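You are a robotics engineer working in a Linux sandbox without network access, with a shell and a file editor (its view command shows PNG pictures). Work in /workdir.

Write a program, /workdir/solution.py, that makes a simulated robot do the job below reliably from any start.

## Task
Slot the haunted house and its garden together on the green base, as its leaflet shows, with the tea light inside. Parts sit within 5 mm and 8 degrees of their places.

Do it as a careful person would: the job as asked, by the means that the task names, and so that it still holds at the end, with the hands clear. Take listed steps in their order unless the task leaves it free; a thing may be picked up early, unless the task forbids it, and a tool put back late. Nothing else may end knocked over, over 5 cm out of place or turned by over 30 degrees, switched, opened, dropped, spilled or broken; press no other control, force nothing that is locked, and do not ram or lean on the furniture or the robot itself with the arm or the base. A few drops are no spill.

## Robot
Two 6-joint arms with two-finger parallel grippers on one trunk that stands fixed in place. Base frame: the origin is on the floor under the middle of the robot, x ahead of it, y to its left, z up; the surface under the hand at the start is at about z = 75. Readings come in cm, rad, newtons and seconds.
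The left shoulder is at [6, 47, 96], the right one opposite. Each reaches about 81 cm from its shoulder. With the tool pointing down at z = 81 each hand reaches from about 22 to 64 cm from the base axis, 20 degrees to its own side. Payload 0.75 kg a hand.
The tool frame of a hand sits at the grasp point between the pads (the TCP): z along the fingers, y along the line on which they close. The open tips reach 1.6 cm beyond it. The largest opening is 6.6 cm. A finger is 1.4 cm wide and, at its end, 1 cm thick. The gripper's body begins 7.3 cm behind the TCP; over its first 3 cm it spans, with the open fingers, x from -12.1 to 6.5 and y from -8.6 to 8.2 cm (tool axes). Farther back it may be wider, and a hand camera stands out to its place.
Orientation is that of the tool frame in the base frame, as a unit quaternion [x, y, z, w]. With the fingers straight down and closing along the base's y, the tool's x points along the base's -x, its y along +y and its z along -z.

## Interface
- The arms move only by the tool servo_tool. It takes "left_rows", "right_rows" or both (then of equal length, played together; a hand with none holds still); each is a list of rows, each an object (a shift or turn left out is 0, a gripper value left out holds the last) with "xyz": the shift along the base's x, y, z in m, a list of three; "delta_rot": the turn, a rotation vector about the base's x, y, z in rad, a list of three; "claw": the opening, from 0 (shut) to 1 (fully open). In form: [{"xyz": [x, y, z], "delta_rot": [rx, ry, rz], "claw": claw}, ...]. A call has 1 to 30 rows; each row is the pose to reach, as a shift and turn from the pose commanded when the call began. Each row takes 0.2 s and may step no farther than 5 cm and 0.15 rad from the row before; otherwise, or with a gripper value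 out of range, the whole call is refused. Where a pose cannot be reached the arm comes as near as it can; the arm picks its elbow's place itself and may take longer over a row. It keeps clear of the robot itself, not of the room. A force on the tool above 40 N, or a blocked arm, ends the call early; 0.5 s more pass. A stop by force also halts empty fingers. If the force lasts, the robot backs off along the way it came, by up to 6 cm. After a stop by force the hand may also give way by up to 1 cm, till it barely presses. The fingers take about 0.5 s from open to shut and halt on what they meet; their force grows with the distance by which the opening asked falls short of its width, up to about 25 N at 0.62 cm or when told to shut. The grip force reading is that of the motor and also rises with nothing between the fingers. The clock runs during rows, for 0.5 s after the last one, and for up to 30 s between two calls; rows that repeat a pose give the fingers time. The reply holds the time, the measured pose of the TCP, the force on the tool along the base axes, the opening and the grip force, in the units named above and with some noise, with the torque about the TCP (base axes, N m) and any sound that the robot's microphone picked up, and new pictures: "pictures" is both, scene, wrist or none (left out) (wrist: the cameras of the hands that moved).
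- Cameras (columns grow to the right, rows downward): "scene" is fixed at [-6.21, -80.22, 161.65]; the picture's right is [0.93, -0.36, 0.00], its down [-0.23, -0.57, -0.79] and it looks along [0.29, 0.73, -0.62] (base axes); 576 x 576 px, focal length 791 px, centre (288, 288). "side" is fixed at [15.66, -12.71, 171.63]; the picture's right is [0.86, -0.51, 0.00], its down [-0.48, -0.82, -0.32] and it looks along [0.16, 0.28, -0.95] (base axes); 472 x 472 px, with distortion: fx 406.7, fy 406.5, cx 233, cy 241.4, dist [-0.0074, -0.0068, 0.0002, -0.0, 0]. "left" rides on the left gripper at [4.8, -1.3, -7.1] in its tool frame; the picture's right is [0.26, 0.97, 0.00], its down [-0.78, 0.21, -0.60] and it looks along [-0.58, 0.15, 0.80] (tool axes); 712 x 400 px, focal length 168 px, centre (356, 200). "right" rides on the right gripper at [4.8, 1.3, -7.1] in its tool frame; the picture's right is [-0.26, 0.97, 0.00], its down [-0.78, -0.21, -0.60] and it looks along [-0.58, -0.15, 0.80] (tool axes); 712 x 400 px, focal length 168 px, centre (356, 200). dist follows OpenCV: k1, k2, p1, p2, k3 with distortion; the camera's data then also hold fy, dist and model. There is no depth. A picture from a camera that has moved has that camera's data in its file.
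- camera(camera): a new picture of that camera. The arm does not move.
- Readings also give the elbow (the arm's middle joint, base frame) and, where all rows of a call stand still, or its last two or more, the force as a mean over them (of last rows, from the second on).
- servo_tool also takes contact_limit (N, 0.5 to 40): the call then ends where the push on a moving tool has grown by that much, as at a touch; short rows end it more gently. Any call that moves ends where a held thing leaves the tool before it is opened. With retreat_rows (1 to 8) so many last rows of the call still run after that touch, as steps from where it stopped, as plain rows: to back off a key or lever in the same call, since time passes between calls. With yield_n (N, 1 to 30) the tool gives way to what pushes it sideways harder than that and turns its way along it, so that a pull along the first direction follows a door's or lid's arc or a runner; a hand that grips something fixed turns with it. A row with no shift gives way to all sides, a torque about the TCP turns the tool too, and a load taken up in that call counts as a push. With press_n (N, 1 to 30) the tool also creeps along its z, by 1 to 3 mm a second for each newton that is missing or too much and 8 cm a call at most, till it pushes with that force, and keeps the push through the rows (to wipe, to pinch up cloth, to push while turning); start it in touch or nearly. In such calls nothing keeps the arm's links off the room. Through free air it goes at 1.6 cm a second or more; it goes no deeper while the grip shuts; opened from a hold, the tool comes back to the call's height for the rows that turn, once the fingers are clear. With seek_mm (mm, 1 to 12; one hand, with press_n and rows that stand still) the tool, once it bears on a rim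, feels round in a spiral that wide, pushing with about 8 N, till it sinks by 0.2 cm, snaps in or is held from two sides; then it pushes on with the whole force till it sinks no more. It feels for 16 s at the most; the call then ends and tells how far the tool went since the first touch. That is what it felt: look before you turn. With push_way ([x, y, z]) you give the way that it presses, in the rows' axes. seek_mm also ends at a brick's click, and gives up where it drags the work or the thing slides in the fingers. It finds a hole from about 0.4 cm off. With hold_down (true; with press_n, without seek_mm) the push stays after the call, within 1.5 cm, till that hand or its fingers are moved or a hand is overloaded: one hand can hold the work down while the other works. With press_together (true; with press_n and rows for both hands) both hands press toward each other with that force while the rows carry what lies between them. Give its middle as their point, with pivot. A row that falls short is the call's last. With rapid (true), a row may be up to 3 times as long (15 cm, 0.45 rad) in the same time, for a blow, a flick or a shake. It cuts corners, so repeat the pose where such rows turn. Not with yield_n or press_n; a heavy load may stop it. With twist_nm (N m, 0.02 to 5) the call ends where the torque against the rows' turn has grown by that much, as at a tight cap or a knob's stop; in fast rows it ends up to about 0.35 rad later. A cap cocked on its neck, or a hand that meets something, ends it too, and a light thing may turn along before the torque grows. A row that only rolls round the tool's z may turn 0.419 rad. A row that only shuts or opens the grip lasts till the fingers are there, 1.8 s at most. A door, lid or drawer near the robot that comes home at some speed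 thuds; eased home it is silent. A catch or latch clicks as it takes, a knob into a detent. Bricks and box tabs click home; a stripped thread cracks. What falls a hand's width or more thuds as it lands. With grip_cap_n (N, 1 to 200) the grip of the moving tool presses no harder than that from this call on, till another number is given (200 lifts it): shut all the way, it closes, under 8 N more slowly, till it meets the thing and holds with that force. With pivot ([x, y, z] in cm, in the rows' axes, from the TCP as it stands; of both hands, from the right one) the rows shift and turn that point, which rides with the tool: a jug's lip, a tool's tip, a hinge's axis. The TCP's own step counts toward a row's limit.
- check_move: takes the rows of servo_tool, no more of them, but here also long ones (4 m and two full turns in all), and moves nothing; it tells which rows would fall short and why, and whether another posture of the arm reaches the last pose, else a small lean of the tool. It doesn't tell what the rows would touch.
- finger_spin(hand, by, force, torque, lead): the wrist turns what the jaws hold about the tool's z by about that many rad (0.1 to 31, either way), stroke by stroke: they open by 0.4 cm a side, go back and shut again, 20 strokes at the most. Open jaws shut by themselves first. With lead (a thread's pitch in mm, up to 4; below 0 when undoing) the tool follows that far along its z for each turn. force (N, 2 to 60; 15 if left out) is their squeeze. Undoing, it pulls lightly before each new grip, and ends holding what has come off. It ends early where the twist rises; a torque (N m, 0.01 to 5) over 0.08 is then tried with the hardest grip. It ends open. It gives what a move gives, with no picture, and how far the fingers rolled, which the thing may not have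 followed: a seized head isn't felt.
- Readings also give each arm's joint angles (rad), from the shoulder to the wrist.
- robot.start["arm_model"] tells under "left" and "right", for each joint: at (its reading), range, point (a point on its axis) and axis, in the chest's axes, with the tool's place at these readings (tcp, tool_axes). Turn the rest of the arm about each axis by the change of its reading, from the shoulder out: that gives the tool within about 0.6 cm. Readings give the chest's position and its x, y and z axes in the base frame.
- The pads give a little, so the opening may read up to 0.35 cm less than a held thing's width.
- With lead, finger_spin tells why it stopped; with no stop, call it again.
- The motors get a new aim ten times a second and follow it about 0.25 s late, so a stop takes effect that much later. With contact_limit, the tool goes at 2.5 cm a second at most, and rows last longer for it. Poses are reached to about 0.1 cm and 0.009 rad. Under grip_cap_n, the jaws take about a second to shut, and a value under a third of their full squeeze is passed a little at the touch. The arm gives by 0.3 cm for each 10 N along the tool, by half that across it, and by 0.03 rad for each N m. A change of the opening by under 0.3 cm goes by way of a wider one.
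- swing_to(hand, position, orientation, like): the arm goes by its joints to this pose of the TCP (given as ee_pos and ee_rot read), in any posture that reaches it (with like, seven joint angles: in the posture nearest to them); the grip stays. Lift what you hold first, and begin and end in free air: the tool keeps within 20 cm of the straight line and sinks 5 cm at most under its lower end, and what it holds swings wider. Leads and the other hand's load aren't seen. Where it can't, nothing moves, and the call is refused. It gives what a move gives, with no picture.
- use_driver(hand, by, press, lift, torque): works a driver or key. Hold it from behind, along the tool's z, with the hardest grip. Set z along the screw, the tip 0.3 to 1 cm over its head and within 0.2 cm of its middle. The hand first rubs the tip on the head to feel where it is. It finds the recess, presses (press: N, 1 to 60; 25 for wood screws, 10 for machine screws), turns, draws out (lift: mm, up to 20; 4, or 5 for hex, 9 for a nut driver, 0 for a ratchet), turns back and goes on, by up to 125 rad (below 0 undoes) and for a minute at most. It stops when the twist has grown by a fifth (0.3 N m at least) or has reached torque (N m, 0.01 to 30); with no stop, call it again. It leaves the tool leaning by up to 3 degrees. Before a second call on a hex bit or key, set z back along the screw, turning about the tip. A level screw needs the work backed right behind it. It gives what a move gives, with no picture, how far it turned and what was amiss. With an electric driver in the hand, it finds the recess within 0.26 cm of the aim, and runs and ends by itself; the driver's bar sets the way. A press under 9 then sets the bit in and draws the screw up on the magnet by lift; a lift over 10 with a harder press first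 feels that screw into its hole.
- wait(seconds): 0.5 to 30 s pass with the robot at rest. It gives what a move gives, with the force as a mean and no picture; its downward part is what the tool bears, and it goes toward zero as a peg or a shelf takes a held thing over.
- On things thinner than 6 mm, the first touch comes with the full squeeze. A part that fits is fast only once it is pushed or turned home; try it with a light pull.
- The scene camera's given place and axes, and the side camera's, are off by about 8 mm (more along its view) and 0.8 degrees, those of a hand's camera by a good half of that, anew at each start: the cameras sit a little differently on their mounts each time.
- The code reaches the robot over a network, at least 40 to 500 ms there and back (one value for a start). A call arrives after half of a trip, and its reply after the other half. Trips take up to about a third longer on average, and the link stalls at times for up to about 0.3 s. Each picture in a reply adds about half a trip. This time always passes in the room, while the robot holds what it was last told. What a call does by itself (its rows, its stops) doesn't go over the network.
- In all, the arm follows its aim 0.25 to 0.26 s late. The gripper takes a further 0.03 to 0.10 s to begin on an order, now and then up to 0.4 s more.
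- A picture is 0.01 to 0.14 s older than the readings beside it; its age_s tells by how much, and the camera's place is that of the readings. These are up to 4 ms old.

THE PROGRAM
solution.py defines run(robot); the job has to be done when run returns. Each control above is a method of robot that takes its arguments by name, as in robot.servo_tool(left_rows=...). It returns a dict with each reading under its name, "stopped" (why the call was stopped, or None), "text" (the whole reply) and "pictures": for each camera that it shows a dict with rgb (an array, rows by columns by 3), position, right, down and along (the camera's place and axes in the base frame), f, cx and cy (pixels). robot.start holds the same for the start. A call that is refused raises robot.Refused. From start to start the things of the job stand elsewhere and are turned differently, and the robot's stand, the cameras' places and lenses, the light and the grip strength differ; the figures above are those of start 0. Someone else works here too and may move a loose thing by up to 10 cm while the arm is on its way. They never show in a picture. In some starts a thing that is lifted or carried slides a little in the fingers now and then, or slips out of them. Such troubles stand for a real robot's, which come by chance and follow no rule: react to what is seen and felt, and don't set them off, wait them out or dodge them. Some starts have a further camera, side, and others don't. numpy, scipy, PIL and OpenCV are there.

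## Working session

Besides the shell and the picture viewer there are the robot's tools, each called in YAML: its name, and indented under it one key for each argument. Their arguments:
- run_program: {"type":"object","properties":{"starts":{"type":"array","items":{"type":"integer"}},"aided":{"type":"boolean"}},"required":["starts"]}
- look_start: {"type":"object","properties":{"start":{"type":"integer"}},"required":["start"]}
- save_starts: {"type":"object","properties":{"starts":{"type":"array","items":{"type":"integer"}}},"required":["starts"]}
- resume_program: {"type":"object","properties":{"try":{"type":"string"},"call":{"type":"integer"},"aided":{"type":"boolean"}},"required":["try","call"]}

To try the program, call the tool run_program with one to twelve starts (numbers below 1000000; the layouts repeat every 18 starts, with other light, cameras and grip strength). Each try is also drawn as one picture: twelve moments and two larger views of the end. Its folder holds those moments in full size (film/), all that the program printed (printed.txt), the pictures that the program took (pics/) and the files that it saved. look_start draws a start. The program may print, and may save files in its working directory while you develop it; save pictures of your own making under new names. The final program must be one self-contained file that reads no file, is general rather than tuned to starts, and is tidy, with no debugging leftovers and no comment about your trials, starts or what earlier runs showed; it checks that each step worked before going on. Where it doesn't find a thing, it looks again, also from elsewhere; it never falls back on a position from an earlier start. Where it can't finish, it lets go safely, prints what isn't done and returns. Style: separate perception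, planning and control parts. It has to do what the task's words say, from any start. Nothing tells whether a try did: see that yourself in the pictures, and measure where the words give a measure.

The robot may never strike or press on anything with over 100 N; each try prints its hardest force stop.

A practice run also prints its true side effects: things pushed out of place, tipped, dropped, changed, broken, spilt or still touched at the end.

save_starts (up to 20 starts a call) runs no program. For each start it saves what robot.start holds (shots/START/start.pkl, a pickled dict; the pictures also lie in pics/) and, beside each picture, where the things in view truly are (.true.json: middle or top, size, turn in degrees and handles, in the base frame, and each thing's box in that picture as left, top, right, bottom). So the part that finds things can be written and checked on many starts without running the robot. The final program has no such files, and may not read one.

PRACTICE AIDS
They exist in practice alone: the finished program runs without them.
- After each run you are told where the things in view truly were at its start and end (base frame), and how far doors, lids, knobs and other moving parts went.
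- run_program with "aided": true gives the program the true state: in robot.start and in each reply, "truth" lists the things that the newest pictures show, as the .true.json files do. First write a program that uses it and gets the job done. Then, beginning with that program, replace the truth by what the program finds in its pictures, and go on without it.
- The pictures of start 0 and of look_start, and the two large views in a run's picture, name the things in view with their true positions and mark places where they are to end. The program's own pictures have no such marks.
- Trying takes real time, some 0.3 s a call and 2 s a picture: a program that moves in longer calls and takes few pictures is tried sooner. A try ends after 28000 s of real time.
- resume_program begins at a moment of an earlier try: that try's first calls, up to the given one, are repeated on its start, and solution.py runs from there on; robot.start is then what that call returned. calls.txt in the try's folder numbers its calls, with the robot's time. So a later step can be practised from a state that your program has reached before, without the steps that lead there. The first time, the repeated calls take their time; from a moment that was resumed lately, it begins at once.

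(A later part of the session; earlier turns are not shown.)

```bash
        "side wall": plate(
            mirrored([(2.78, 0), (3.01, 0.55), (3.01, 3.1), (3.39, 3.1), (3.39, 0.55), (3.62, 0),
                      (4.4, 0), (4.4, 6.6)]), PURPLE,
            [(window(1.1 * s, 0.68, 2.17, 5.05), YELLOW) for s in both], ((0, 4.7),), ()),
        "fence": plate(
            mirrored(tab(2.8), [(4.2, 0)], *pickets), WHITE,
            [(rectangle(1.1 * k - 0.2, 1.1 * k + 0.2, 0.75, 1.6), OPEN) for k in range(-3, 4)],
            ((0, 1.2),), ((0, -0.5, 5.6),)),
        "moon": plate(
            mirrored(tab(1.0), [(1.5, 0), (0.38, 0.8)], arc(0, 8.8, 2.31, -80.5, 90, 14)), MOON,
            [(mirrored([(1.48, 0), (0.38, 0.8)]), BLACK), (rectangle(-0.38, 0.38, 0.8, 6.5), BLACK)],
            ((0, 8.6),), ((0, 8.8, 4.6),)),
        "forked tree": plate(
            mirrored(tab(1.2), [(1.7, 0), (0.85, 0.8), (0.78, 4.5), (1.95, 6.35), (3.05, 7.25),
                                (2.8, 7.6), (2.1, 7.0), (2.03, 8.25), (2.8, 9.25), (2.55, 9.5),
                                (1.97, 8.95), (1.87, 9.8), (1.32, 9.8), (1.6, 7.0), (0.4, 5.2),
                                (0.19, 4.8), (0.19, 2.2)]), BARK, [],
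            ((0, 3.4), (1.75, 6.3), (-1.75, 6.3)), ((0, 3.5, 1.6),)),
        "tall tree": plate(
            mirrored([(0.19, 2.2), (0.19, 0.55), (0.42, 0), (1.7, 0), (0.85, 0.85), (0.75, 5.6),
                      (2.45, 6.7), (2.9, 8.8), (2.38, 8.92), (2.03, 7.05), (0.65, 6.15),
                      (0.15, 10.8)]), BARK, [], ((0, 7.4), (0, 8.4)), ((0, 4.6, 1.55),)),
        "ghost": plate(
            mirrored(tab(1.4), [(2.0, 0), (1.6, 2.22), (2.2, 3.2)], arc(0, 4.2, 1.41, -23, 90, 7)),
            WHITE, [(arc(0, 3.5, 0.3, count=8), BLACK)] +
            [(arc(0.5 * s, 4.45, 0.24, count=8), BLACK) for s in both], ((0, 3.6),), ((0, 4.2, 2.8),)),
        "gate": plate(
            mirrored(tab(1.64), [(2.2, 0)], arc(0, 2.4, 2.21, 0, 90, 7)), ORANGE,
            [(rectangle(0.7 * k - 0.14, 0.7 * k + 0.14, 0.6, top), BLACK)
             for k, top in zip(range(-2, 3), (3.15, 3.65, 3.8, 3.65, 3.15))],
            ((0, 2.9),), ((0, 2.0, 4.4),)),
        "gravestone": plate(
            mirrored(tab(0.8), [(1.4, 0)], arc(0, 2.4, 1.41, 0, 90, 6)), GREY,
            [(rectangle(-0.15, 0.15, 1.15, 3.0), BLACK), (rectangle(-0.7, 0.7, 2.15, 2.45), BLACK)],
            ((0, 2.0),), ((0, 2.0, 2.8),)),
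        "bat": plate(
            mirrored([(0.19, 0.78), (0.19, 0.35), (0.38, 0), (0.62, 0), (0.68, 1.3), (1.3, 1.68),
                      (1.9, 1.45), (2.25, 2.0), (2.9, 2.02), (2.45, 3.27), (1.5, 3.0), (0.6, 2.48),
                      (0.5, 3.2), (0.2, 2.8)]), BLACK, [],
            ((0, 2.05), (1.25, 1.6), (-1.25, 1.6)), ((0, 0.6, 1.3),)),
    }


RIDGE = 0.386
CREST = 1.8
EAVES = 4.89


def roof():
    """Two slabs, a keel under the ridge and a notched crest. The origin is under the ridge."""
    slabs = [loft([level([(0, 0), (6.05, -EAVES), (6.24, -4.656), (0, RIDGE)], z) for z in (-4.6, 4.6)],
                  SLATE, BURNT, frame=pose(yaw=yaw) @ PLATE_AXES) for yaw in (0, 180)]
    keel = loft([level(rectangle(-x, x, -0.85, 0.85), z) for x, z in ((2.4, -1.75), (2.95, -0.7))], DOWEL)
    crest = plywood(mirrored([(3.2, -0.15), (3.2, CREST), (0.42, CREST), (0.19, CREST - 0.55),
                              (0.19, CREST - 1.0)]), ORANGE, frame=pose(z=RIDGE, yaw=90))
    return Shape(slabs + [keel, crest], "roof", foot=(0.0, -EAVES))


def tea_light():
    return Shape([lathe([(1.9, 0), (1.9, 1.8)], WHITE, 24),
                  lathe([(0.25, 2.1), (0.42, 2.7), (0.3, 3.3), (0.06, 4.0)], FLAME, 8)], "light")


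PEG = 0.8
PUMPKIN_WAIST = 1.05


def pumpkin():
    """The origin is where the peg leaves the body."""
    return Shape([lathe([(0.5, 0), (1.15, 0.3), (1.38, 0.95), (1.32, 1.5), (1.02, 2.05)], ORANGE),
                  lathe([(0.16, -PEG), (0.29, -0.6), (0.29, 0.02)], DOWEL, 8),
                  lathe([(0.2, 2.03), (0.17, 2.8)], STEM, 8)], "pumpkin", foot=(0.29, -PEG))


def board(half_x, half_y, paint, sides, decals):
    """A slab with its origin in the middle of its top."""
    outline = rectangle(-half_x, half_x, -half_y, half_y)
    return Shape([loft([level(outline, z) for z in (-BOARD, 0)], sides, paint,
                       [(level(loop, 0), colour) for loop, colour in decals])])


def slot_marks(slots, width):
    """The dark openings of slots, each given as (x, y, half the length of the tab that it takes)."""
    lip = width / 2 - 0.12
    return [(rectangle(x - width / 2, x + width / 2, y - half - lip, y + half + lip), BURNT)
            for x, y, half in slots]


SLOTS = {
    "base": ((6.4, -10.3, 1.0), (6.2, 0, 2.2), (4.3, 10, 1.2), (1.0, -10.3, 1.4), (-0.2, 2.4, 0.8),
             (-0.2, -2.4, 0.8), (-2.8, 10, 0.8), (-7.4, 7.8, 2.8), (-7.4, -7.8, 2.8), (-7.4, 0, 1.64)),
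    "wall rack": ((10.5, 0, 2.2), (6.3, 2.4, 0.8), (6.3, -2.4, 0.8), (2.1, 0, 4.4), (-2.1, 0, 4.4),
                  (-6.3, 0, 2.8), (-10.5, 0, 2.8)),
    "garden rack": ((8.8, 0, 1.0), (4.6, 4.2, 1.2), (4.6, -4.4, 1.7), (0.4, 4.2, 1.64), (0.4, -4.0, 1.4),
                    (-3.8, 4.2, 0.8), (-3.8, -3.8, 0.68)),
}
HOLES = {"base": ((-3.9, 4.2), (-3.9, -5.2)), "wall rack": (), "garden rack": ((-8.6, 3.0), (-8.6, -3.0))}
RECESS_DEPTH = 0.4
LEAFLET_LEAN = 31.0


def fixtures():
    holes = {name: [(arc(x, y, 0.46 if name == "base" else 0.34, count=10), BURNT) for x, y in spots]
             for name, spots in HOLES.items()}
    path = [([(-8.95, -1.9), (-0.33, -0.97), (-0.33, 0.97), (-8.95, 1.9)], SAND)]
    recess = [(arc(3, 0, 2.03, count=24), RECESS)]
    return {
        "base": board(8.97, 13.47, GREEN, BURNT,
                      path + recess + holes["base"] + slot_marks(SLOTS["base"], MOUTH)),
        "wall rack": board(12.55, 6.0, WOOD, DOWEL, slot_marks(SLOTS["wall rack"], 0.36)),
        "garden rack": board(10.8, 8.0, WOOD, DOWEL,
                             holes["garden rack"] + slot_marks(SLOTS["garden rack"], 0.36)),
        "leaflet": Shape([box(0, 0.3, -21, 21, 0, 28.6, PAPER, pose(pitch=LEAFLET_LEAN))]),
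    }


def kit():
    """The shape of every thing by its name."""
    shapes = {**fixtures(), **plates(), "roof": roof(), "tea light": tea_light(), "pumpkin": pumpkin()}
    for name in ("side wall", "fence", "pumpkin"):
        shapes["first " + name] = shapes["second " + name] = shapes.pop(name)
    return shapes


SHAPES = kit()

# The rack in which each plate comes, and its place there.
RACKED = {
    "rear wall": ("wall rack", pose(10.5, 0)),
    "door wall": ("wall rack", pose(6.3, 0)),
    "first side wall": ("wall rack", pose(2.1, 0, -TAB_DEPTH)),
    "second side wall": ("wall rack", pose(-2.1, 0, -TAB_DEPTH)),
    "first fence": ("wall rack", pose(-6.3, 0)),
    "second fence": ("wall rack", pose(-10.5, 0)),
    "moon": ("garden rack", pose(8.8, 0)),
    "forked tree": ("garden rack", pose(4.6, 4.2)),
    "tall tree": ("garden rack", pose(4.6, -4.4, -TAB_DEPTH)),
    "gate": ("garden rack", pose(0.4, 4.2)),
    "ghost": ("garden rack", pose(0.4, -4.0)),
    "gravestone": ("garden rack", pose(-3.8, 4.2)),
    "bat": ("garden rack", pose(-3.8, -3.8, -0.9)),
}

# The steps of the leaflet: each part with its place on the base, whose x points to its rear.
STEPS = {
    "tea light": pose(3, 0, -RECESS_DEPTH),
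    "door wall": pose(-0.2, 0),
    "rear wall": pose(6.2, 0),
    "first side wall": pose(3, -4, yaw=90),
    "second side wall": pose(3, 4, yaw=90),
    "roof": pose(3, 0, 10.4),
    "bat": pose(3, 0, 10.4 + RIDGE + CREST - 1.78),
    "forked tree": pose(4.3, 10),
    "tall tree": pose(4.3, 10, yaw=90),
    "gravestone": pose(-2.8, 10),
    "ghost": pose(1.0, -10.3),
    "moon": pose(6.4, -10.3),
    "gate": pose(-7.4, 0),
    "first fence": pose(-7.4, -7.8),
    "second fence": pose(-7.4, 7.8),
    "first pumpkin": pose(-3.9, 4.2),
    "second pumpkin": pose(-3.9, -5.2),
}

# The hand, in its tool frame. A finger is given by rows of z, its two x and its inner and outer y.
MAX_GAP = 6.6
TIP = np.array([0.47, 0.0, 1.5])
FINGER_TIP = ((-2.0, -1.4, 1.8, 0.0, 1.5), (1.5, 0.0, 1.0, 0.0, 0.25))
FINGER_ROOT = ((-7.3, -2.4, 2.6, 0.2, 2.9), (-5.5, -2.8, 3.3, 0.1, 2.75), (-2.0, -1.45, 1.85, 0.0, 1.6))


def finger(rows, sign, material):
    return loft([level(rectangle(x0, x1, sign * y0, sign * y1), z) for z, x0, x1, y0, y1 in rows], material)


FINGERS = {sign: (finger(FINGER_TIP, sign, FINGER), finger(FINGER_ROOT, sign, HIDDEN)) for sign in (-1, 1)}
PALM = (box(-3.6, 3.6, -8.4, 8.4, -10.9, -7.3, HIDDEN),
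        box(-12.1, -3.6, -4.5, 4.5, -15.0, -9.5, HIDDEN),
        box(-3.6, 3.6, -3.6, 3.6, -23.0, -10.9, HIDDEN))
CAMERA_HOUSING = {"left": box(3.0, 6.5, -3.2, 0.2, -9.8, -6.9, HIDDEN),
                  "right": box(3.0, 6.5, -0.2, 3.2, -9.8, -6.9, HIDDEN)}
CAMERA_MOUNT = {"left": from_twist([4.8, -1.3, -7.1, -0.5440, -0.4188, 1.2640]),
                "right": from_twist([4.8, 1.3, -7.1, -0.4489, -0.5823, 1.7595])}
FOREARM = box(-3.5, 3.5, -3.5, 3.5, -3.0, 33.0, HIDDEN)
STAND = box(-20.0, 17.0, -62.0, 62.0, 60.0, 83.0, HIDDEN)


def finger_solids(gap):
    """The pieces of both fingers with their poses in the tool frame."""
    return [(solid, pose(y=sign * gap / 2)) for sign in (-1, 1) for solid in FINGERS[sign]]


class Chain:
    """The kinematics of one arm, whose last three axes meet in the wrist."""

    JOINTS = [0, 1, 3, 4, 5, 6]

    def __init__(self, model, chest):
        self.home = np.array(model["at"])[self.JOINTS]
        self.limits = np.array(model["range"])[self.JOINTS]
        self.point = np.array(model["point"])[self.JOINTS] + chest
        self.axis = unit(np.array(model["axis"])[self.JOINTS])
        self.tool = pose(*(np.array(model["tcp"]) + chest))
        self.tool[:3, :3] = Rotation.from_matrix(np.array(model["tool_axes"]).T).as_matrix()
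        self.shoulder, self.elbow, self.wrist = self.point[[1, 2, 4]]

    def links(self, joints):
        """How far each link has moved from its pose in the model."""
        motion, result = np.eye(4), []
        for axis, point, angle in zip(self.axis, self.point, joints - self.home):
            turn = from_twist(np.r_[0, 0, 0, axis * angle])
            turn[:3, 3] = point - turn[:3, :3] @ point
            motion = motion @ turn
            result.append(motion)
        return result

    def forward(self, joints):
        return self.links(joints)[-1] @ self.tool

    def twists(self, joints):
        """The twist of the tool, about the base's origin, for a turn of each joint."""
        links = np.array(self.links(joints))
        axes = np.einsum("jab,jb->ja", links[:, :3, :3], self.axis)
        points = np.einsum("jab,jb->ja", links[:, :3, :3], self.point) + links[:, :3, 3]
        return np.r_[np.cross(points, axes).T, axes.T]

    def forearm(self, joints):
        """A frame at the elbow whose z points to the wrist."""
        along = unit(self.wrist - self.elbow)
        frame = pose(*self.elbow)
        frame[:3, :3] = np.c_[self.axis[2], np.cross(along, self.axis[2]), along]
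        return self.links(joints)[2] @ frame

    def _turn_onto(self, joint, start, end):
        axis = self.axis[joint]
        return np.arctan2(axis @ skew(start) @ end, start @ end - (axis @ start) * (axis @ end))

    def _turn(self, joint, angle):
        return cv2.Rodrigues(self.axis[joint] * angle)[0]

    def _wrapped(self, joint, change):
        return (self.home[joint] + change + np.pi) % (2 * np.pi) - np.pi

    def solve(self, tool):
        """The joints for a tool pose, elbow up and wrist bent down; None where it is too far."""
        motion = tool @ inverse(self.tool)
        reach = apply(motion, self.wrist) - self.shoulder
        upper, lower = self.elbow - self.shoulder, self.wrist - self.elbow
        cosine = (reach @ reach - upper @ upper - lower @ lower) / (
            2 * np.linalg.norm(upper) * np.linalg.norm(lower))
        if abs(cosine) >= 1:
            return None
        waist = self._turn_onto(0, skew(self.axis[1]) @ UP, reach)
        elbow = np.arccos(cosine) - self._turn_onto(2, upper, lower)
        turn = self._turn(0, waist)
        lift = self._turn_onto(1, upper + self._turn(2, elbow) @ lower, turn.T @ reach)
        rest = (turn @ self._turn(1, lift) @ self._turn(2, elbow)).T @ motion[:3, :3]
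        aim = rest @ self.axis[5]
        pitch = np.arccos(np.clip(aim @ self.axis[3], -1, 1)) - self.home[4]
        roll = self._turn_onto(3, self._turn(4, pitch) @ self.axis[5], aim)
        rest = (self._turn(3, roll) @ self._turn(4, pitch)).T @ rest
        spin = self._turn_onto(5, self.axis[4], rest @ self.axis[4])
        changes = waist, lift, elbow, roll, pitch, spin
        return np.array([self._wrapped(joint, change) for joint, change in enumerate(changes)])
E
cat > m2_perception.py <<'E'


# ==================================================================================================
# Perception
# ==================================================================================================

JOINT_OFFSET = np.radians([0.6, 0.6, 0.6, 1.6, 1.6, 4.5])
JOINT_DRIFT = 0.0015
MOUNT_ERROR = spread(0.3, 0.4)
ON_TABLE = spread((0.5, 0.5, 0.02), (0.05, 0.05, 3))
IN_SLOT = spread((0.02, 0.05, 0.04), (0.5, 1.2, 0.5))
NEAR = 0.4


def eye(side):
    return side + " eye"


def tone(rgb):
    """Log brightness and two log colour ratios."""
    logs = np.log(np.maximum(rgb, 0) + 12)
    return np.stack([logs.mean(-1), logs[..., 0] - logs[..., 1], logs[..., 2] - logs[..., 1]], -1)


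def shaded(materials, rise):
    """The colours of materials on faces whose normals have this upward part."""
    return COLOURS[materials] * (0.74 + 0.26 * np.maximum(rise, -0.5))[..., None]


class View:
    """The picture of one hand's camera with the readings that belong to it."""

    def __init__(self, side, picture, joints, gaps):
        self.side, self.joints, self.gaps = side, dict(joints), dict(gaps)
        self.rgb = picture["rgb"].astype(np.float32)
        self.focal = float(picture["f"])
        self.middle = np.array([picture["cx"], picture["cy"]]) - 0.5
        self.size = np.array(self.rgb.shape[1::-1])

    def project(self, points):
        return points[..., :2] / np.maximum(points[..., 2:], NEAR) * self.focal + self.middle

    def holds(self, pixels, margin=0):
        return ((pixels >= margin) & (pixels <= self.size - 1 - margin)).all(-1)

    def sample(self, pixels):
        pixels = pixels.astype(np.float32)
        return cv2.remap(self.rgb, pixels[..., 0], pixels[..., 1], cv2.INTER_LINEAR,
                         borderMode=cv2.BORDER_REPLICATE)


class World:
    """A Kalman filter over the poses of all things, the arms' joint errors and the camera mounts.

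    Each thing has a pose in its parent: the table (None), another thing or a hand.
    """

    def __init__(self, chains):
        self.chains = chains
        self.joints, self.gaps, self.seen_at = {}, {}, {}
        self.parent, self.local = {}, {}
        self.offset = {side: np.zeros(6) for side in SIDES}
        self.drift = {side: np.zeros(6) for side in SIDES}
        names = [*SIDES, *(side + " drift" for side in SIDES), *map(eye, SIDES), *SHAPES]
        self.index = {name: slice(6 * k, 6 * k + 6) for k, name in enumerate(names)}
        self.cov = np.zeros((6 * len(names), 6 * len(names)))
        for side in SIDES:
            self.loosen(side, JOINT_OFFSET)
            self.loosen(side + " drift", np.full(6, JOINT_DRIFT))
            self.put(eye(side), side, CAMERA_MOUNT[side], MOUNT_ERROR)

    def copy(self):
        twin = copy.copy(self)
        for name in ("parent", "local", "offset", "drift", "cov"):
            setattr(twin, name, getattr(self, name).copy())
        return twin

    def adopt(self, twin):
        self.__dict__.update(twin.__dict__)

    def read(self, reply):
        for side in SIDES:
            self.joints[side] = np.array(reply[side + "_joint angles"])[Chain.JOINTS]
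            self.gaps[side] = reply[side + "_finger_gap"]

    def things(self):
        return [name for name in SHAPES if name in self.local]

    def put(self, name, parent, local, doubt, about=np.eye(4)):
        """Sets a pose afresh, with deviations along the axes of the frame `about` in the thing."""
        self.parent[name], self.local[name] = parent, local
        self.cov[self.index[name], :] = self.cov[:, self.index[name]] = 0
        self.loosen(name, doubt, about)

    def loosen(self, name, doubt, about=np.eye(4)):
        carry = adjoint(about)
        self.cov[self.index[name], self.index[name]] += carry @ np.diag(doubt ** 2) @ carry.T

    def forget(self, name):
        self.local.pop(name, None)
        self.parent.pop(name, None)

    def age(self):
        """Lets the part of the joint errors that depends on posture fade with the arms' travel."""
        for side in SIDES:
            travel = np.abs(self.joints[side] - self.seen_at.get(side, self.joints[side]))
            keep = np.exp(-travel.max() / 0.4) * np.where(travel > 0, 0.93, 0.99)
            rows = self.index[side + " drift"]
            self.drift[side] = self.drift[side] * keep
            self.cov[rows, :] *= keep[:, None]
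            self.cov[:, rows] *= keep
            self.loosen(side + " drift", JOINT_DRIFT * np.sqrt(1 - keep ** 2))
            self.seen_at[side] = self.joints[side]

    def error(self, side):
        """What has to be added to an arm's joint readings."""
        return self.offset[side] + self.drift[side]

    def true_joints(self, side, view=None):
        return (view or self).joints[side] + self.error(side)

    def frame(self, name, view=None):
        """The pose in the base frame, now or at the time of a view."""
        if name is None:
            return np.eye(4)
        if name in SIDES:
            return self.chains[name].forward(self.true_joints(name, view))
        return self.frame(self.parent[name], view) @ self.local[name]

    def within(self, name, other, view=None):
        return inverse(self.frame(other, view)) @ self.frame(name, view)

    def _twist_rows(self, name, view):
        rows = np.zeros((6, len(self.cov)))
        while name is not None and name not in SIDES:
            rows[:, self.index[name]] = adjoint(self.frame(name, view))
            name = self.parent[name]
        if name is not None:
            twists = self.chains[name].twists(self.true_joints(name, view))
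            rows[:, self.index[name]] = rows[:, self.index[name + " drift"]] = twists
        return rows

    def relative_rows(self, name, other, view=None):
        """How the state moves a thing, in its own frame, as seen from another."""
        rows = self._twist_rows(name, view) - self._twist_rows(other, view)
        return adjoint(inverse(self.frame(name, view))) @ rows

    def nudge(self, change):
        for side in SIDES:
            self.offset[side] = self.offset[side] + change[self.index[side]]
            self.drift[side] = self.drift[side] + change[self.index[side + " drift"]]
        for name in self.local:
            self.local[name] = self.local[name] @ from_twist(change[self.index[name]])

    def absorb(self, rows, twist, information):
        """Takes in a fitted relative twist, which already honours the prior, and its information."""
        gain = self.cov @ rows.T
        prior = rows @ gain + 1e-12 * np.eye(6)
        self.nudge(gain @ np.linalg.solve(prior, twist))
        self.cov = self.cov - gain @ np.linalg.solve(np.eye(6) + information @ prior, information) @ gain.T
        self.cov = (self.cov + self.cov.T) / 2

    def solids(self, name, view=None):
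        """The solids of a thing or of a hand's fingers, with their poses in its frame."""
        if name in SIDES:
            return finger_solids((view or self).gaps[name])
        return [(solid, np.eye(4)) for solid in SHAPES[name].solids]

    def scene(self, view):
        """All that the camera of a view may see, as (name, solid, pose in the base frame)."""
        items = []
        for name in [*self.things(), *SIDES]:
            frame = self.frame(name, view)
            items += [(name, solid, frame @ local) for solid, local in self.solids(name, view)]
        for side in SIDES:
            if side != view.side:
                frame = self.frame(side, view)
                items += [(side, solid, frame) for solid in (*PALM, CAMERA_HOUSING[side])]
                items.append((side, FOREARM, self.chains[side].forearm(self.true_joints(side, view))))
        return items


def clipped(loop):
    """The part of a polygon, in a camera's frame, that lies in front of the camera."""
    kept = []
    for start, end in zip(np.roll(loop, 1, 0), loop):
        if (start[2] > NEAR) != (end[2] > NEAR):
            kept.append(start + (end - start) * (NEAR - start[2]) / (end[2] - start[2]))
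        if end[2] > NEAR:
            kept.append(end)
    return np.array(kept)


def render(view, camera, items, pixels, fineness=3):
    """For each pixel: the index of the item that shows there (or -1), its material and its rise."""
    item_at, material = np.full(len(pixels), -1), np.full(len(pixels), OPEN)
    rise, depth = np.ones(len(pixels)), np.full(len(pixels), np.inf)
    rays = np.c_[(pixels - view.middle) / view.focal, np.ones(len(pixels))]
    to_camera = inverse(camera)
    for index, (_, solid, frame) in enumerate(items):
        relative = to_camera @ frame
        corners = apply(relative, solid.corners)
        if corners[:, 2].max() <= NEAR:
            continue
        whole, flat = corners[:, 2].min() > NEAR, view.project(corners)
        chosen = np.arange(len(pixels))
        if whole:
            (left, top), (right, bottom) = flat.min(0), flat.max(0)
            chosen = np.flatnonzero((pixels[:, 0] >= left) & (pixels[:, 0] <= right) &
                                    (pixels[:, 1] >= top) & (pixels[:, 1] <= bottom))
        if not len(chosen):
            continue
        origin = pixels[chosen].min(0) - 1
        cells = np.round((pixels[chosen] - origin) * fineness).astype(int)
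        canvas = np.zeros(cells.max(0)[::-1] + 2, np.uint8)
        lens = inverse(relative)[:3, 3]
        height = solid.normal @ lens - solid.offset
        order = np.lexsort((-np.linalg.norm(solid.centre - lens, axis=1) * (solid.layer == SIDE_LAYER),
                            solid.layer))
        for face in order[height[order] > 0]:
            span = slice(solid.first[face], solid.first[face + 1])
            loop = flat[span] if whole else clipped(corners[span])
            if len(loop):
                loop = loop if whole else view.project(loop)
                cv2.fillPoly(canvas, [np.round((loop - origin) * fineness * 8).astype(np.int32)],
                             int(face) + 1, shift=3)
        faces = canvas[cells[:, 1], cells[:, 0]].astype(int) - 1
        chosen, faces = chosen[faces >= 0], faces[faces >= 0]
        slope = -((solid.normal @ relative[:3, :3].T)[faces] * rays[chosen]).sum(1)
        distance = np.clip(height[faces] / np.maximum(slope, 1e-6), corners[:, 2].min(), corners[:, 2].max())
        nearer = distance < depth[chosen]
        chosen, faces = chosen[nearer], faces[nearer]
        depth[chosen], item_at[chosen], material[chosen] = distance[nearer], index, solid.material[faces]
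        rise[chosen] = (solid.normal @ frame[2, :3])[faces]
    return item_at, material, rise


@dataclass
class Edges:
    """Points on the visible edges of one thing, and the colours expected on their two sides."""

    pixel: np.ndarray
    normal: np.ndarray
    rows: np.ndarray
    weight: np.ndarray
    colour: np.ndarray
    known: np.ndarray


PROBES = np.array([-1.9, -1.1, -0.4, 0.4, 1.1, 1.9])


def visible_edges(world, view, name):
    """Where the model expects clear edges of a thing; `rows` tells how its twist shifts each."""
    items, camera = world.scene(view), world.frame(eye(view.side), view)
    to_camera, pieces = inverse(camera), []
    for index, (owner, solid, frame) in enumerate(items):
        if owner == name and solid.material[0] != HIDDEN:
            relative = to_camera @ frame
            facing = solid.normal @ inverse(relative)[:3, 3] > solid.offset
            chosen = facing[solid.edge_face] & (solid.material[solid.edge_face] != OPEN)
            pieces.append(np.c_[apply(relative, solid.edge_point[chosen]),
                                solid.edge_step[chosen] @ relative[:3, :3].T,
                                solid.material[solid.edge_face[chosen]], np.full(chosen.sum(), index)])
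    table = np.concatenate(pieces)
    table = table[(table[:, 2] > 1.5) & view.holds(view.project(table[:, :3]), 5)]
    point, step, (own_material, own_item) = table[:, :3], table[:, 3:6], table[:, 6:].T
    pixel = view.project(point)
    run = view.project(point + step / 2) - view.project(point - step / 2)
    normal = unit(np.c_[-run[:, 1], run[:, 0]])
    probes = pixel[:, None] + PROBES[:, None] * normal[:, None]
    item, material, rise = (found.reshape(-1, len(PROBES))
                            for found in render(view, camera, items, probes.reshape(-1, 2)))
    material = np.where(material == PAPER, OPEN, material) if name != "leaflet" else material
    colour = shaded(material, rise)
    steps = np.linalg.norm(np.diff(colour, axis=1), axis=2)
    good = ((item[:, 2] == own_item) & (material[:, 2] == own_material) & (material != HIDDEN).all(1) &
            (material[:, 2] != material[:, 3]) & (steps[:, 2] > 22) &
            (steps[:, 2] > 1.2 * np.maximum(steps[:, 1], steps[:, 3])))
    pull = np.c_[normal * view.focal, -(normal * (pixel - view.middle)).sum(1)] / point[:, 2:]
    to_thing = inverse(world.frame(name, view)) @ camera
    pull = pull @ to_thing[:3, :3].T
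    rows = np.c_[pull, np.cross(apply(to_thing, point), pull)]
    weight = np.minimum(np.linalg.norm(run, axis=1) / 3, 2) * np.clip(steps[:, 2] / 80, 0.3, 1)
    blend = np.array([[0.2, 0.5, 0.3, 0, 0, 0], [0, 0, 0, 0.3, 0.5, 0.2]])
    known = (material != OPEN) @ blend.T > 0.75
    return Edges(pixel[good], normal[good], rows[good], weight[good], (blend @ colour)[good], known[good])


TONE_ERROR = np.array([0.42, 0.17, 0.19])
STEP_ERROR = np.array([0.42, 0.17, 0.2])


def edge_candidates(view, edges, reach, most=4):
    """The offsets along each normal at which the picture has an edge, and how well each fits."""
    offsets = np.arange(-2 * reach - 5, 2 * reach + 6) / 2
    line = edges.pixel[:, None] + offsets[:, None] * edges.normal[:, None]
    along = (edges.normal[:, ::-1] * [1, -1])[:, None]
    profile = sum(view.sample(line + shift * along) for shift in (-0.8, 0, 0.8)) / 3
    slope = 2 * np.linalg.norm(gaussian_filter1d(profile, 1.2, axis=1, order=1), axis=2)
    before, at, after = slope[:, 3:-5], slope[:, 4:-4], slope[:, 5:-3]
    tones = tone(gaussian_filter1d(profile, 0.8, axis=1))
    misfit = np.stack([tones[:, 1:-7], tones[:, 7:-1]], 2) - tone(edges.colour)[:, None]
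    cost = (((misfit / TONE_ERROR) ** 2).sum(3) * edges.known[:, None]).sum(2) / 2
    step_cost = (((misfit[:, :, 0] - misfit[:, :, 1]) / STEP_ERROR) ** 2).sum(2)
    cost += np.where(edges.known.all(1)[:, None], step_cost / 2, cost + 0.5)
    brightness = (profile[:, 4:-4].mean(2) + 40) / 140
    fit = np.exp(-cost / 2) * np.clip((at / brightness - 5) / 14, 0, 1) * ((at > before) & (at >= after))
    place = offsets[4:-4] + 0.25 * (before - after) / np.minimum(before - 2 * at + after, -1e-6)
    best = np.argsort(-fit, axis=1)[:, :most]
    return np.take_along_axis(place, best, 1), np.take_along_axis(fit, best, 1)


EDGE_NOISE = 0.55
CLUTTER = 0.06
INDEPENDENT_EDGES = 45
MODEL_ERROR = np.diag(spread(0.012, 0.05) ** 2)


def fit_twist(edges, places, fits, prior, start, explore):
    """The twist that lays the edges on most of their candidates, by soft matching.

    `places` count from the twist zero. With `explore`, it sets out from many draws of the prior.
    Returns the twist, its information, how well each edge is matched and the log likelihood.
    """
    rows, weight = edges.rows, edges.weight * min(1.0, INDEPENDENT_EDGES / edges.weight.sum())
    squares = (rows[:, :, None] * rows[:, None]).reshape(len(rows), 36)
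    stiffness = np.linalg.inv(prior)
    twists, widths = start[None], [1.0, 0.7, EDGE_NOISE, EDGE_NOISE, EDGE_NOISE]
    if explore:
        draws = np.random.default_rng(0).standard_normal((explore, 6)) @ np.linalg.cholesky(prior).T
        twists, widths = np.r_[twists, draws], [3.0, 2.2, 1.5] + widths
    for width in widths:
        pull = fits * np.exp(-0.5 * ((places - (twists @ rows.T)[..., None]) / width) ** 2)
        total = pull.sum(2) + CLUTTER
        match = 1 - CLUTTER / total
        likelihood = np.log(total / CLUTTER) @ weight - 0.5 * ((twists @ stiffness) * twists).sum(1)
        if width < 2 and len(twists) > 12:
            best = np.argsort(-likelihood)[:max(12, len(twists) // 2)]
            twists, pull, total, match, likelihood = (
                array[best] for array in (twists, pull, total, match, likelihood))
        information = ((match * weight) @ squares).reshape(-1, 6, 6) / width ** 2
        demand = ((pull * places).sum(2) / total * weight) @ rows / width ** 2
        twists = np.linalg.solve(information + stiffness, demand[..., None])[..., 0]
    best = likelihood.argmax()
    return twists[best], information[best], match[best], likelihood[best]


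@dataclass
class Sighting:
    """How many edges of a thing a view should show, and which share of them it does."""

    amount: float = 0.0
    share: float = 0.0

    def __bool__(self):
        return bool(self.amount >= 6 and self.share >= 0.42 + 1.2 / self.amount)


def track(world, view, name):
    """Fits a thing's edges to a view; where they fit, the world learns from it."""
    rows = world.relative_rows(name, eye(view.side), view)
    prior = rows @ world.cov @ rows.T + 1e-12 * np.eye(6)
    gain = world.cov @ rows.T @ np.linalg.inv(prior)
    twist, trial, sighting = np.zeros(6), world, Sighting()
    for attempt in range(5):
        edges = visible_edges(trial, view, name)
        if edges.weight.sum() < 4:
            return Sighting(edges.weight.sum())
        doubt = np.percentile(np.sqrt(((edges.rows @ prior) * edges.rows).sum(1)), 80)
        reach = int(np.clip(2.5 * doubt / (1 + attempt) + 2, 3, 22))
        places, fits = edge_candidates(view, edges, reach)
        explore = int(min(25 * doubt, 120)) if doubt > 0.8 and attempt < 2 else 0
        fitted, information, match, _ = fit_twist(
            edges, places + (edges.rows @ twist)[:, None], fits, prior, twist, explore)
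        shift, twist = np.abs(edges.rows @ (fitted - twist)).mean(), fitted
        sighting = Sighting(edges.weight.sum(), match @ edges.weight / edges.weight.sum())
        if shift < 0.45:
            break
        trial = world.copy()
        trial.nudge(gain @ twist)
    if sighting:
        world.absorb(rows, twist, information @ np.linalg.inv(np.eye(6) + MODEL_ERROR @ information))
    return sighting
E
cd /workdir; cat > dev/eng.py <<'E'
"""import helper: builds the modules into one namespace"""
import glob,os,sys,pickle,time,json
_d=os.path.dirname(os.path.abspath(__file__))
for _f in sorted(glob.glob(_d+'/src/m*.py')): exec(compile(open(_f).read(),_f,'exec'))
sys.path.insert(0,_d)
from mont import mont
np.set_printoptions(precision=2,suppress=True,linewidth=200)
def overlay(world,view,names,scale=2,crop=None,wire=True):
    im=cv2.resize(np.ascontiguousarray(view.rgb[...,::-1]).astype(np.uint8),None,fx=scale,fy=scale,interpolation=cv2.INTER_CUBIC)
    for n in names:
        if n not in world.local and n not in SIDES: continue
        e=visible_edges(world,view,n)
        if not len(e.pixel): continue
        pl,ft=edge_candidates(view,e,3);m=(ft*np.exp(-.5*(pl/.55)**2)).sum(1);m=m/(m+CLUTTER)
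        for p,k in zip(e.pixel,m):
            c=(0,255,0) if k>.6 else (0,255,255) if k>.3 else (0,0,255)
            x,y=((p+.5)*scale-.5);cv2.circle(im,(int(round(x*4)),int(round(y*4))),4 if scale>2 else 2,c,-1,shift=2)
    if crop: im=im[crop[1]*scale:crop[3]*scale,crop[0]*scale:crop[2]*scale]
    return np.ascontiguousarray(im)
def synth(world,view):
    px=np.stack(np.meshgrid(np.arange(712),np.arange(400)),-1).reshape(-1,2).astype(float)
    i,m,r=render(view,world.frame(eye(view.side),view),world.scene(view),px,1)
    return shaded(m,r).reshape(400,712,3)[...,::-1].astype(np.uint8)
def world6(log):
    w=World({s:Chain(log[0]['arm_model'][s],np.array([0,0,96.])) for s in SIDES});w.read(log[0])
    w.offset={'left': np.array([-0.0068, -0.0053, 0.0074, 0.0222, -0.01, -0.0952]), 'right': np.array([-0.007, 0.0088, -0.0125, -0.0005, 0.0246, 0.0586])}
    for s,m in (('left',((-.56,.04,.01),(.3,-.35,.02))),('right',((-.27,.21,.34),(.31,-.49,0)))):
        T=CAMERA_MOUNT[s].copy();T[:3,3]+=m[0];T[:3,:3]=Rotation.from_rotvec(np.radians(m[1])).as_matrix()@T[:3,:3]
        w.put(eye(s),s,T,spread(.1,.2));w.cov[w.index[s],w.index[s]]=np.eye(6)*.004**2
    w.put('base',None,pose(28.4,16.5,76.5),spread((.05,.05,.02),(.05,.05,.3)))
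    w.put('wall rack',None,pose(32,39.5,76.5),spread((.05,.05,.02),(.05,.05,.1)))
    w.put('garden rack',None,pose(34.6,-9,76.5),spread((.05,.05,.02),(.05,.05,.1)))
    for n,(r,T) in RACKED.items(): w.put(n,r,T,IN_SLOT)
    w.put('roof',None,pose(43.8,20.3,75+EAVES),ON_TABLE)
    w.put('tea light',None,pose(44,6.7,75),ON_TABLE)
    w.put('first pumpkin',None,pose(34.2,-20.6,75+PEG),spread(.2,3))
    w.put('leaflet',None,pose(50,14,75),spread((1,1,.05),(.1,1,2)))
    return w
E
cat > dev/t4.py <<'E'
import sys;sys.path.insert(0,'dev')
t0=__import__('time').time()
from eng import *
print('import',time.time()-t0)
log=pickle.load(open('runs/006_start6/log.pkl','rb'))
w=world6(log)
q=w.joints['left']+[.1,.2,-.3,.2,-.1,1];print(q,w.chains['left'].solve(w.chains['left'].forward(q))-q)
ims=[]
for i,s in((4,'left'),(29,'right')):
    w.read(log[i-1]);v=View(s,log[i-1]['pictures'][s],w.joints,w.gaps)
    t=time.time();a=synth(w,v);print(time.time()-t)
    t=time.time();ims+=[overlay(w,v,w.things()+[s],1),a];print(time.time()-t)
cv2.imwrite('dev/a.png',mont(ims,2,1.3))
E
python3 dev/t4.py
```

```text
import 0.7318472862243652
[ 0.57 -0.27  1.95  0.2   1.27  1.47] [-0.  0. -0.  0.  0. -0.]
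0.13895893096923828
0.13715004920959473
0.11841249465942383
0.12027263641357422
```

```bash
cd /workdir && ls -la dev dev/src && wc -l dev/src/*.py
```

```text
dev:
total 13104
drwxr-xr-x 3 agent agent    4096 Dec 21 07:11 .
drwxr-xr-x 7 agent agent    4096 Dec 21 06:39 ..
-rw-r--r-- 1 agent agent 1474815 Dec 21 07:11 a.png
-rw-r--r-- 1 agent agent   13833 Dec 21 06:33 an2.pkl
-rw-r--r-- 1 agent agent    1012 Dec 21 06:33 an2.py
-rw-r--r-- 1 agent agent     501 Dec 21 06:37 an3.py
-rw-r--r-- 1 agent agent    5323 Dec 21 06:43 an4.pkl
-rw-r--r-- 1 agent agent     380 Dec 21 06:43 an4.py
-rw-r--r-- 1 agent agent    1597 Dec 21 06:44 an5.py
-rw-r--r-- 1 agent agent  962750 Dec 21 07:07 b.png
-rw-r--r-- 1 agent agent     972 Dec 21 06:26 ba0.pkl
-rw-r--r-- 1 agent agent    4164 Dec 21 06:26 ba0.py
-rw-r--r-- 1 agent agent 1774346 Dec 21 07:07 c.png
-rw-r--r-- 1 agent agent    1157 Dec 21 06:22 e1.py
-rw-r--r-- 1 agent agent    1825 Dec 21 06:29 e2.py
-rw-r--r-- 1 agent agent    1148 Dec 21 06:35 e3.py
-rw-r--r-- 1 agent agent    2609 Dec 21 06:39 e4.py
-rw-r--r-- 1 agent agent    2747 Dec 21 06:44 e5.py
-rw-r--r-- 1 agent agent    3166 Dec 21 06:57 e6.py
-rw-r--r-- 1 agent agent    2501 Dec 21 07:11 eng.py
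-rw-r--r-- 1 agent agent     489 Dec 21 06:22 geo.py
-rw-r--r-- 1 agent agent    1735 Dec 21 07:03 hull.py
-rw-r--r-- 1 agent agent    3081 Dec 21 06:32 lawn0.py
-rw-r--r-- 1 agent agent     304 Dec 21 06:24 leaf.py
-rw-r--r-- 1 agent agent    3256 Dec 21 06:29 lib0.py
-rw-r--r-- 1 agent agent 4533042 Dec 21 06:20 m0.png
-rw-r--r-- 1 agent agent 4508570 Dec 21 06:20 m1.png
-rw-r--r-- 1 agent agent     540 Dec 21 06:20 mont.py
-rw-r--r-- 1 agent agent     624 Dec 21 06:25 rect0.py
-rw-r--r-- 1 agent agent     684 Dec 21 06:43 rect1.py
-rw-r--r-- 1 agent agent    1886 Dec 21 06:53 rect2.py
-rw-r--r-- 1 agent agent     664 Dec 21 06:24 show.py
drwxr-xr-x 2 agent agent    4096 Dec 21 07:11 src
-rw-r--r-- 1 agent agent    1021 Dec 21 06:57 t1.py
-rw-r--r-- 1 agent agent    1301 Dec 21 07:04 t2.py
-rw-r--r-- 1 agent agent    1219 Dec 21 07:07 t3.py
-rw-r--r-- 1 agent agent     571 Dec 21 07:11 t4.py

dev/src:
total 56
drwxr-xr-x 2 agent agent  4096 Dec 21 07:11 .
drwxr-xr-x 3 agent agent  4096 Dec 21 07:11 ..
-rw-r--r-- 1 agent agent  7304 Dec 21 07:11 m0_geometry.py
-rw-r--r-- 1 agent agent 17120 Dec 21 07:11 m1_models.py
-rw-r--r-- 1 agent agent 18200 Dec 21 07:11 m2_perception.py
  181 dev/src/m0_geometry.py
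  361 dev/src/m1_models.py
  384 dev/src/m2_perception.py
  926 total
```

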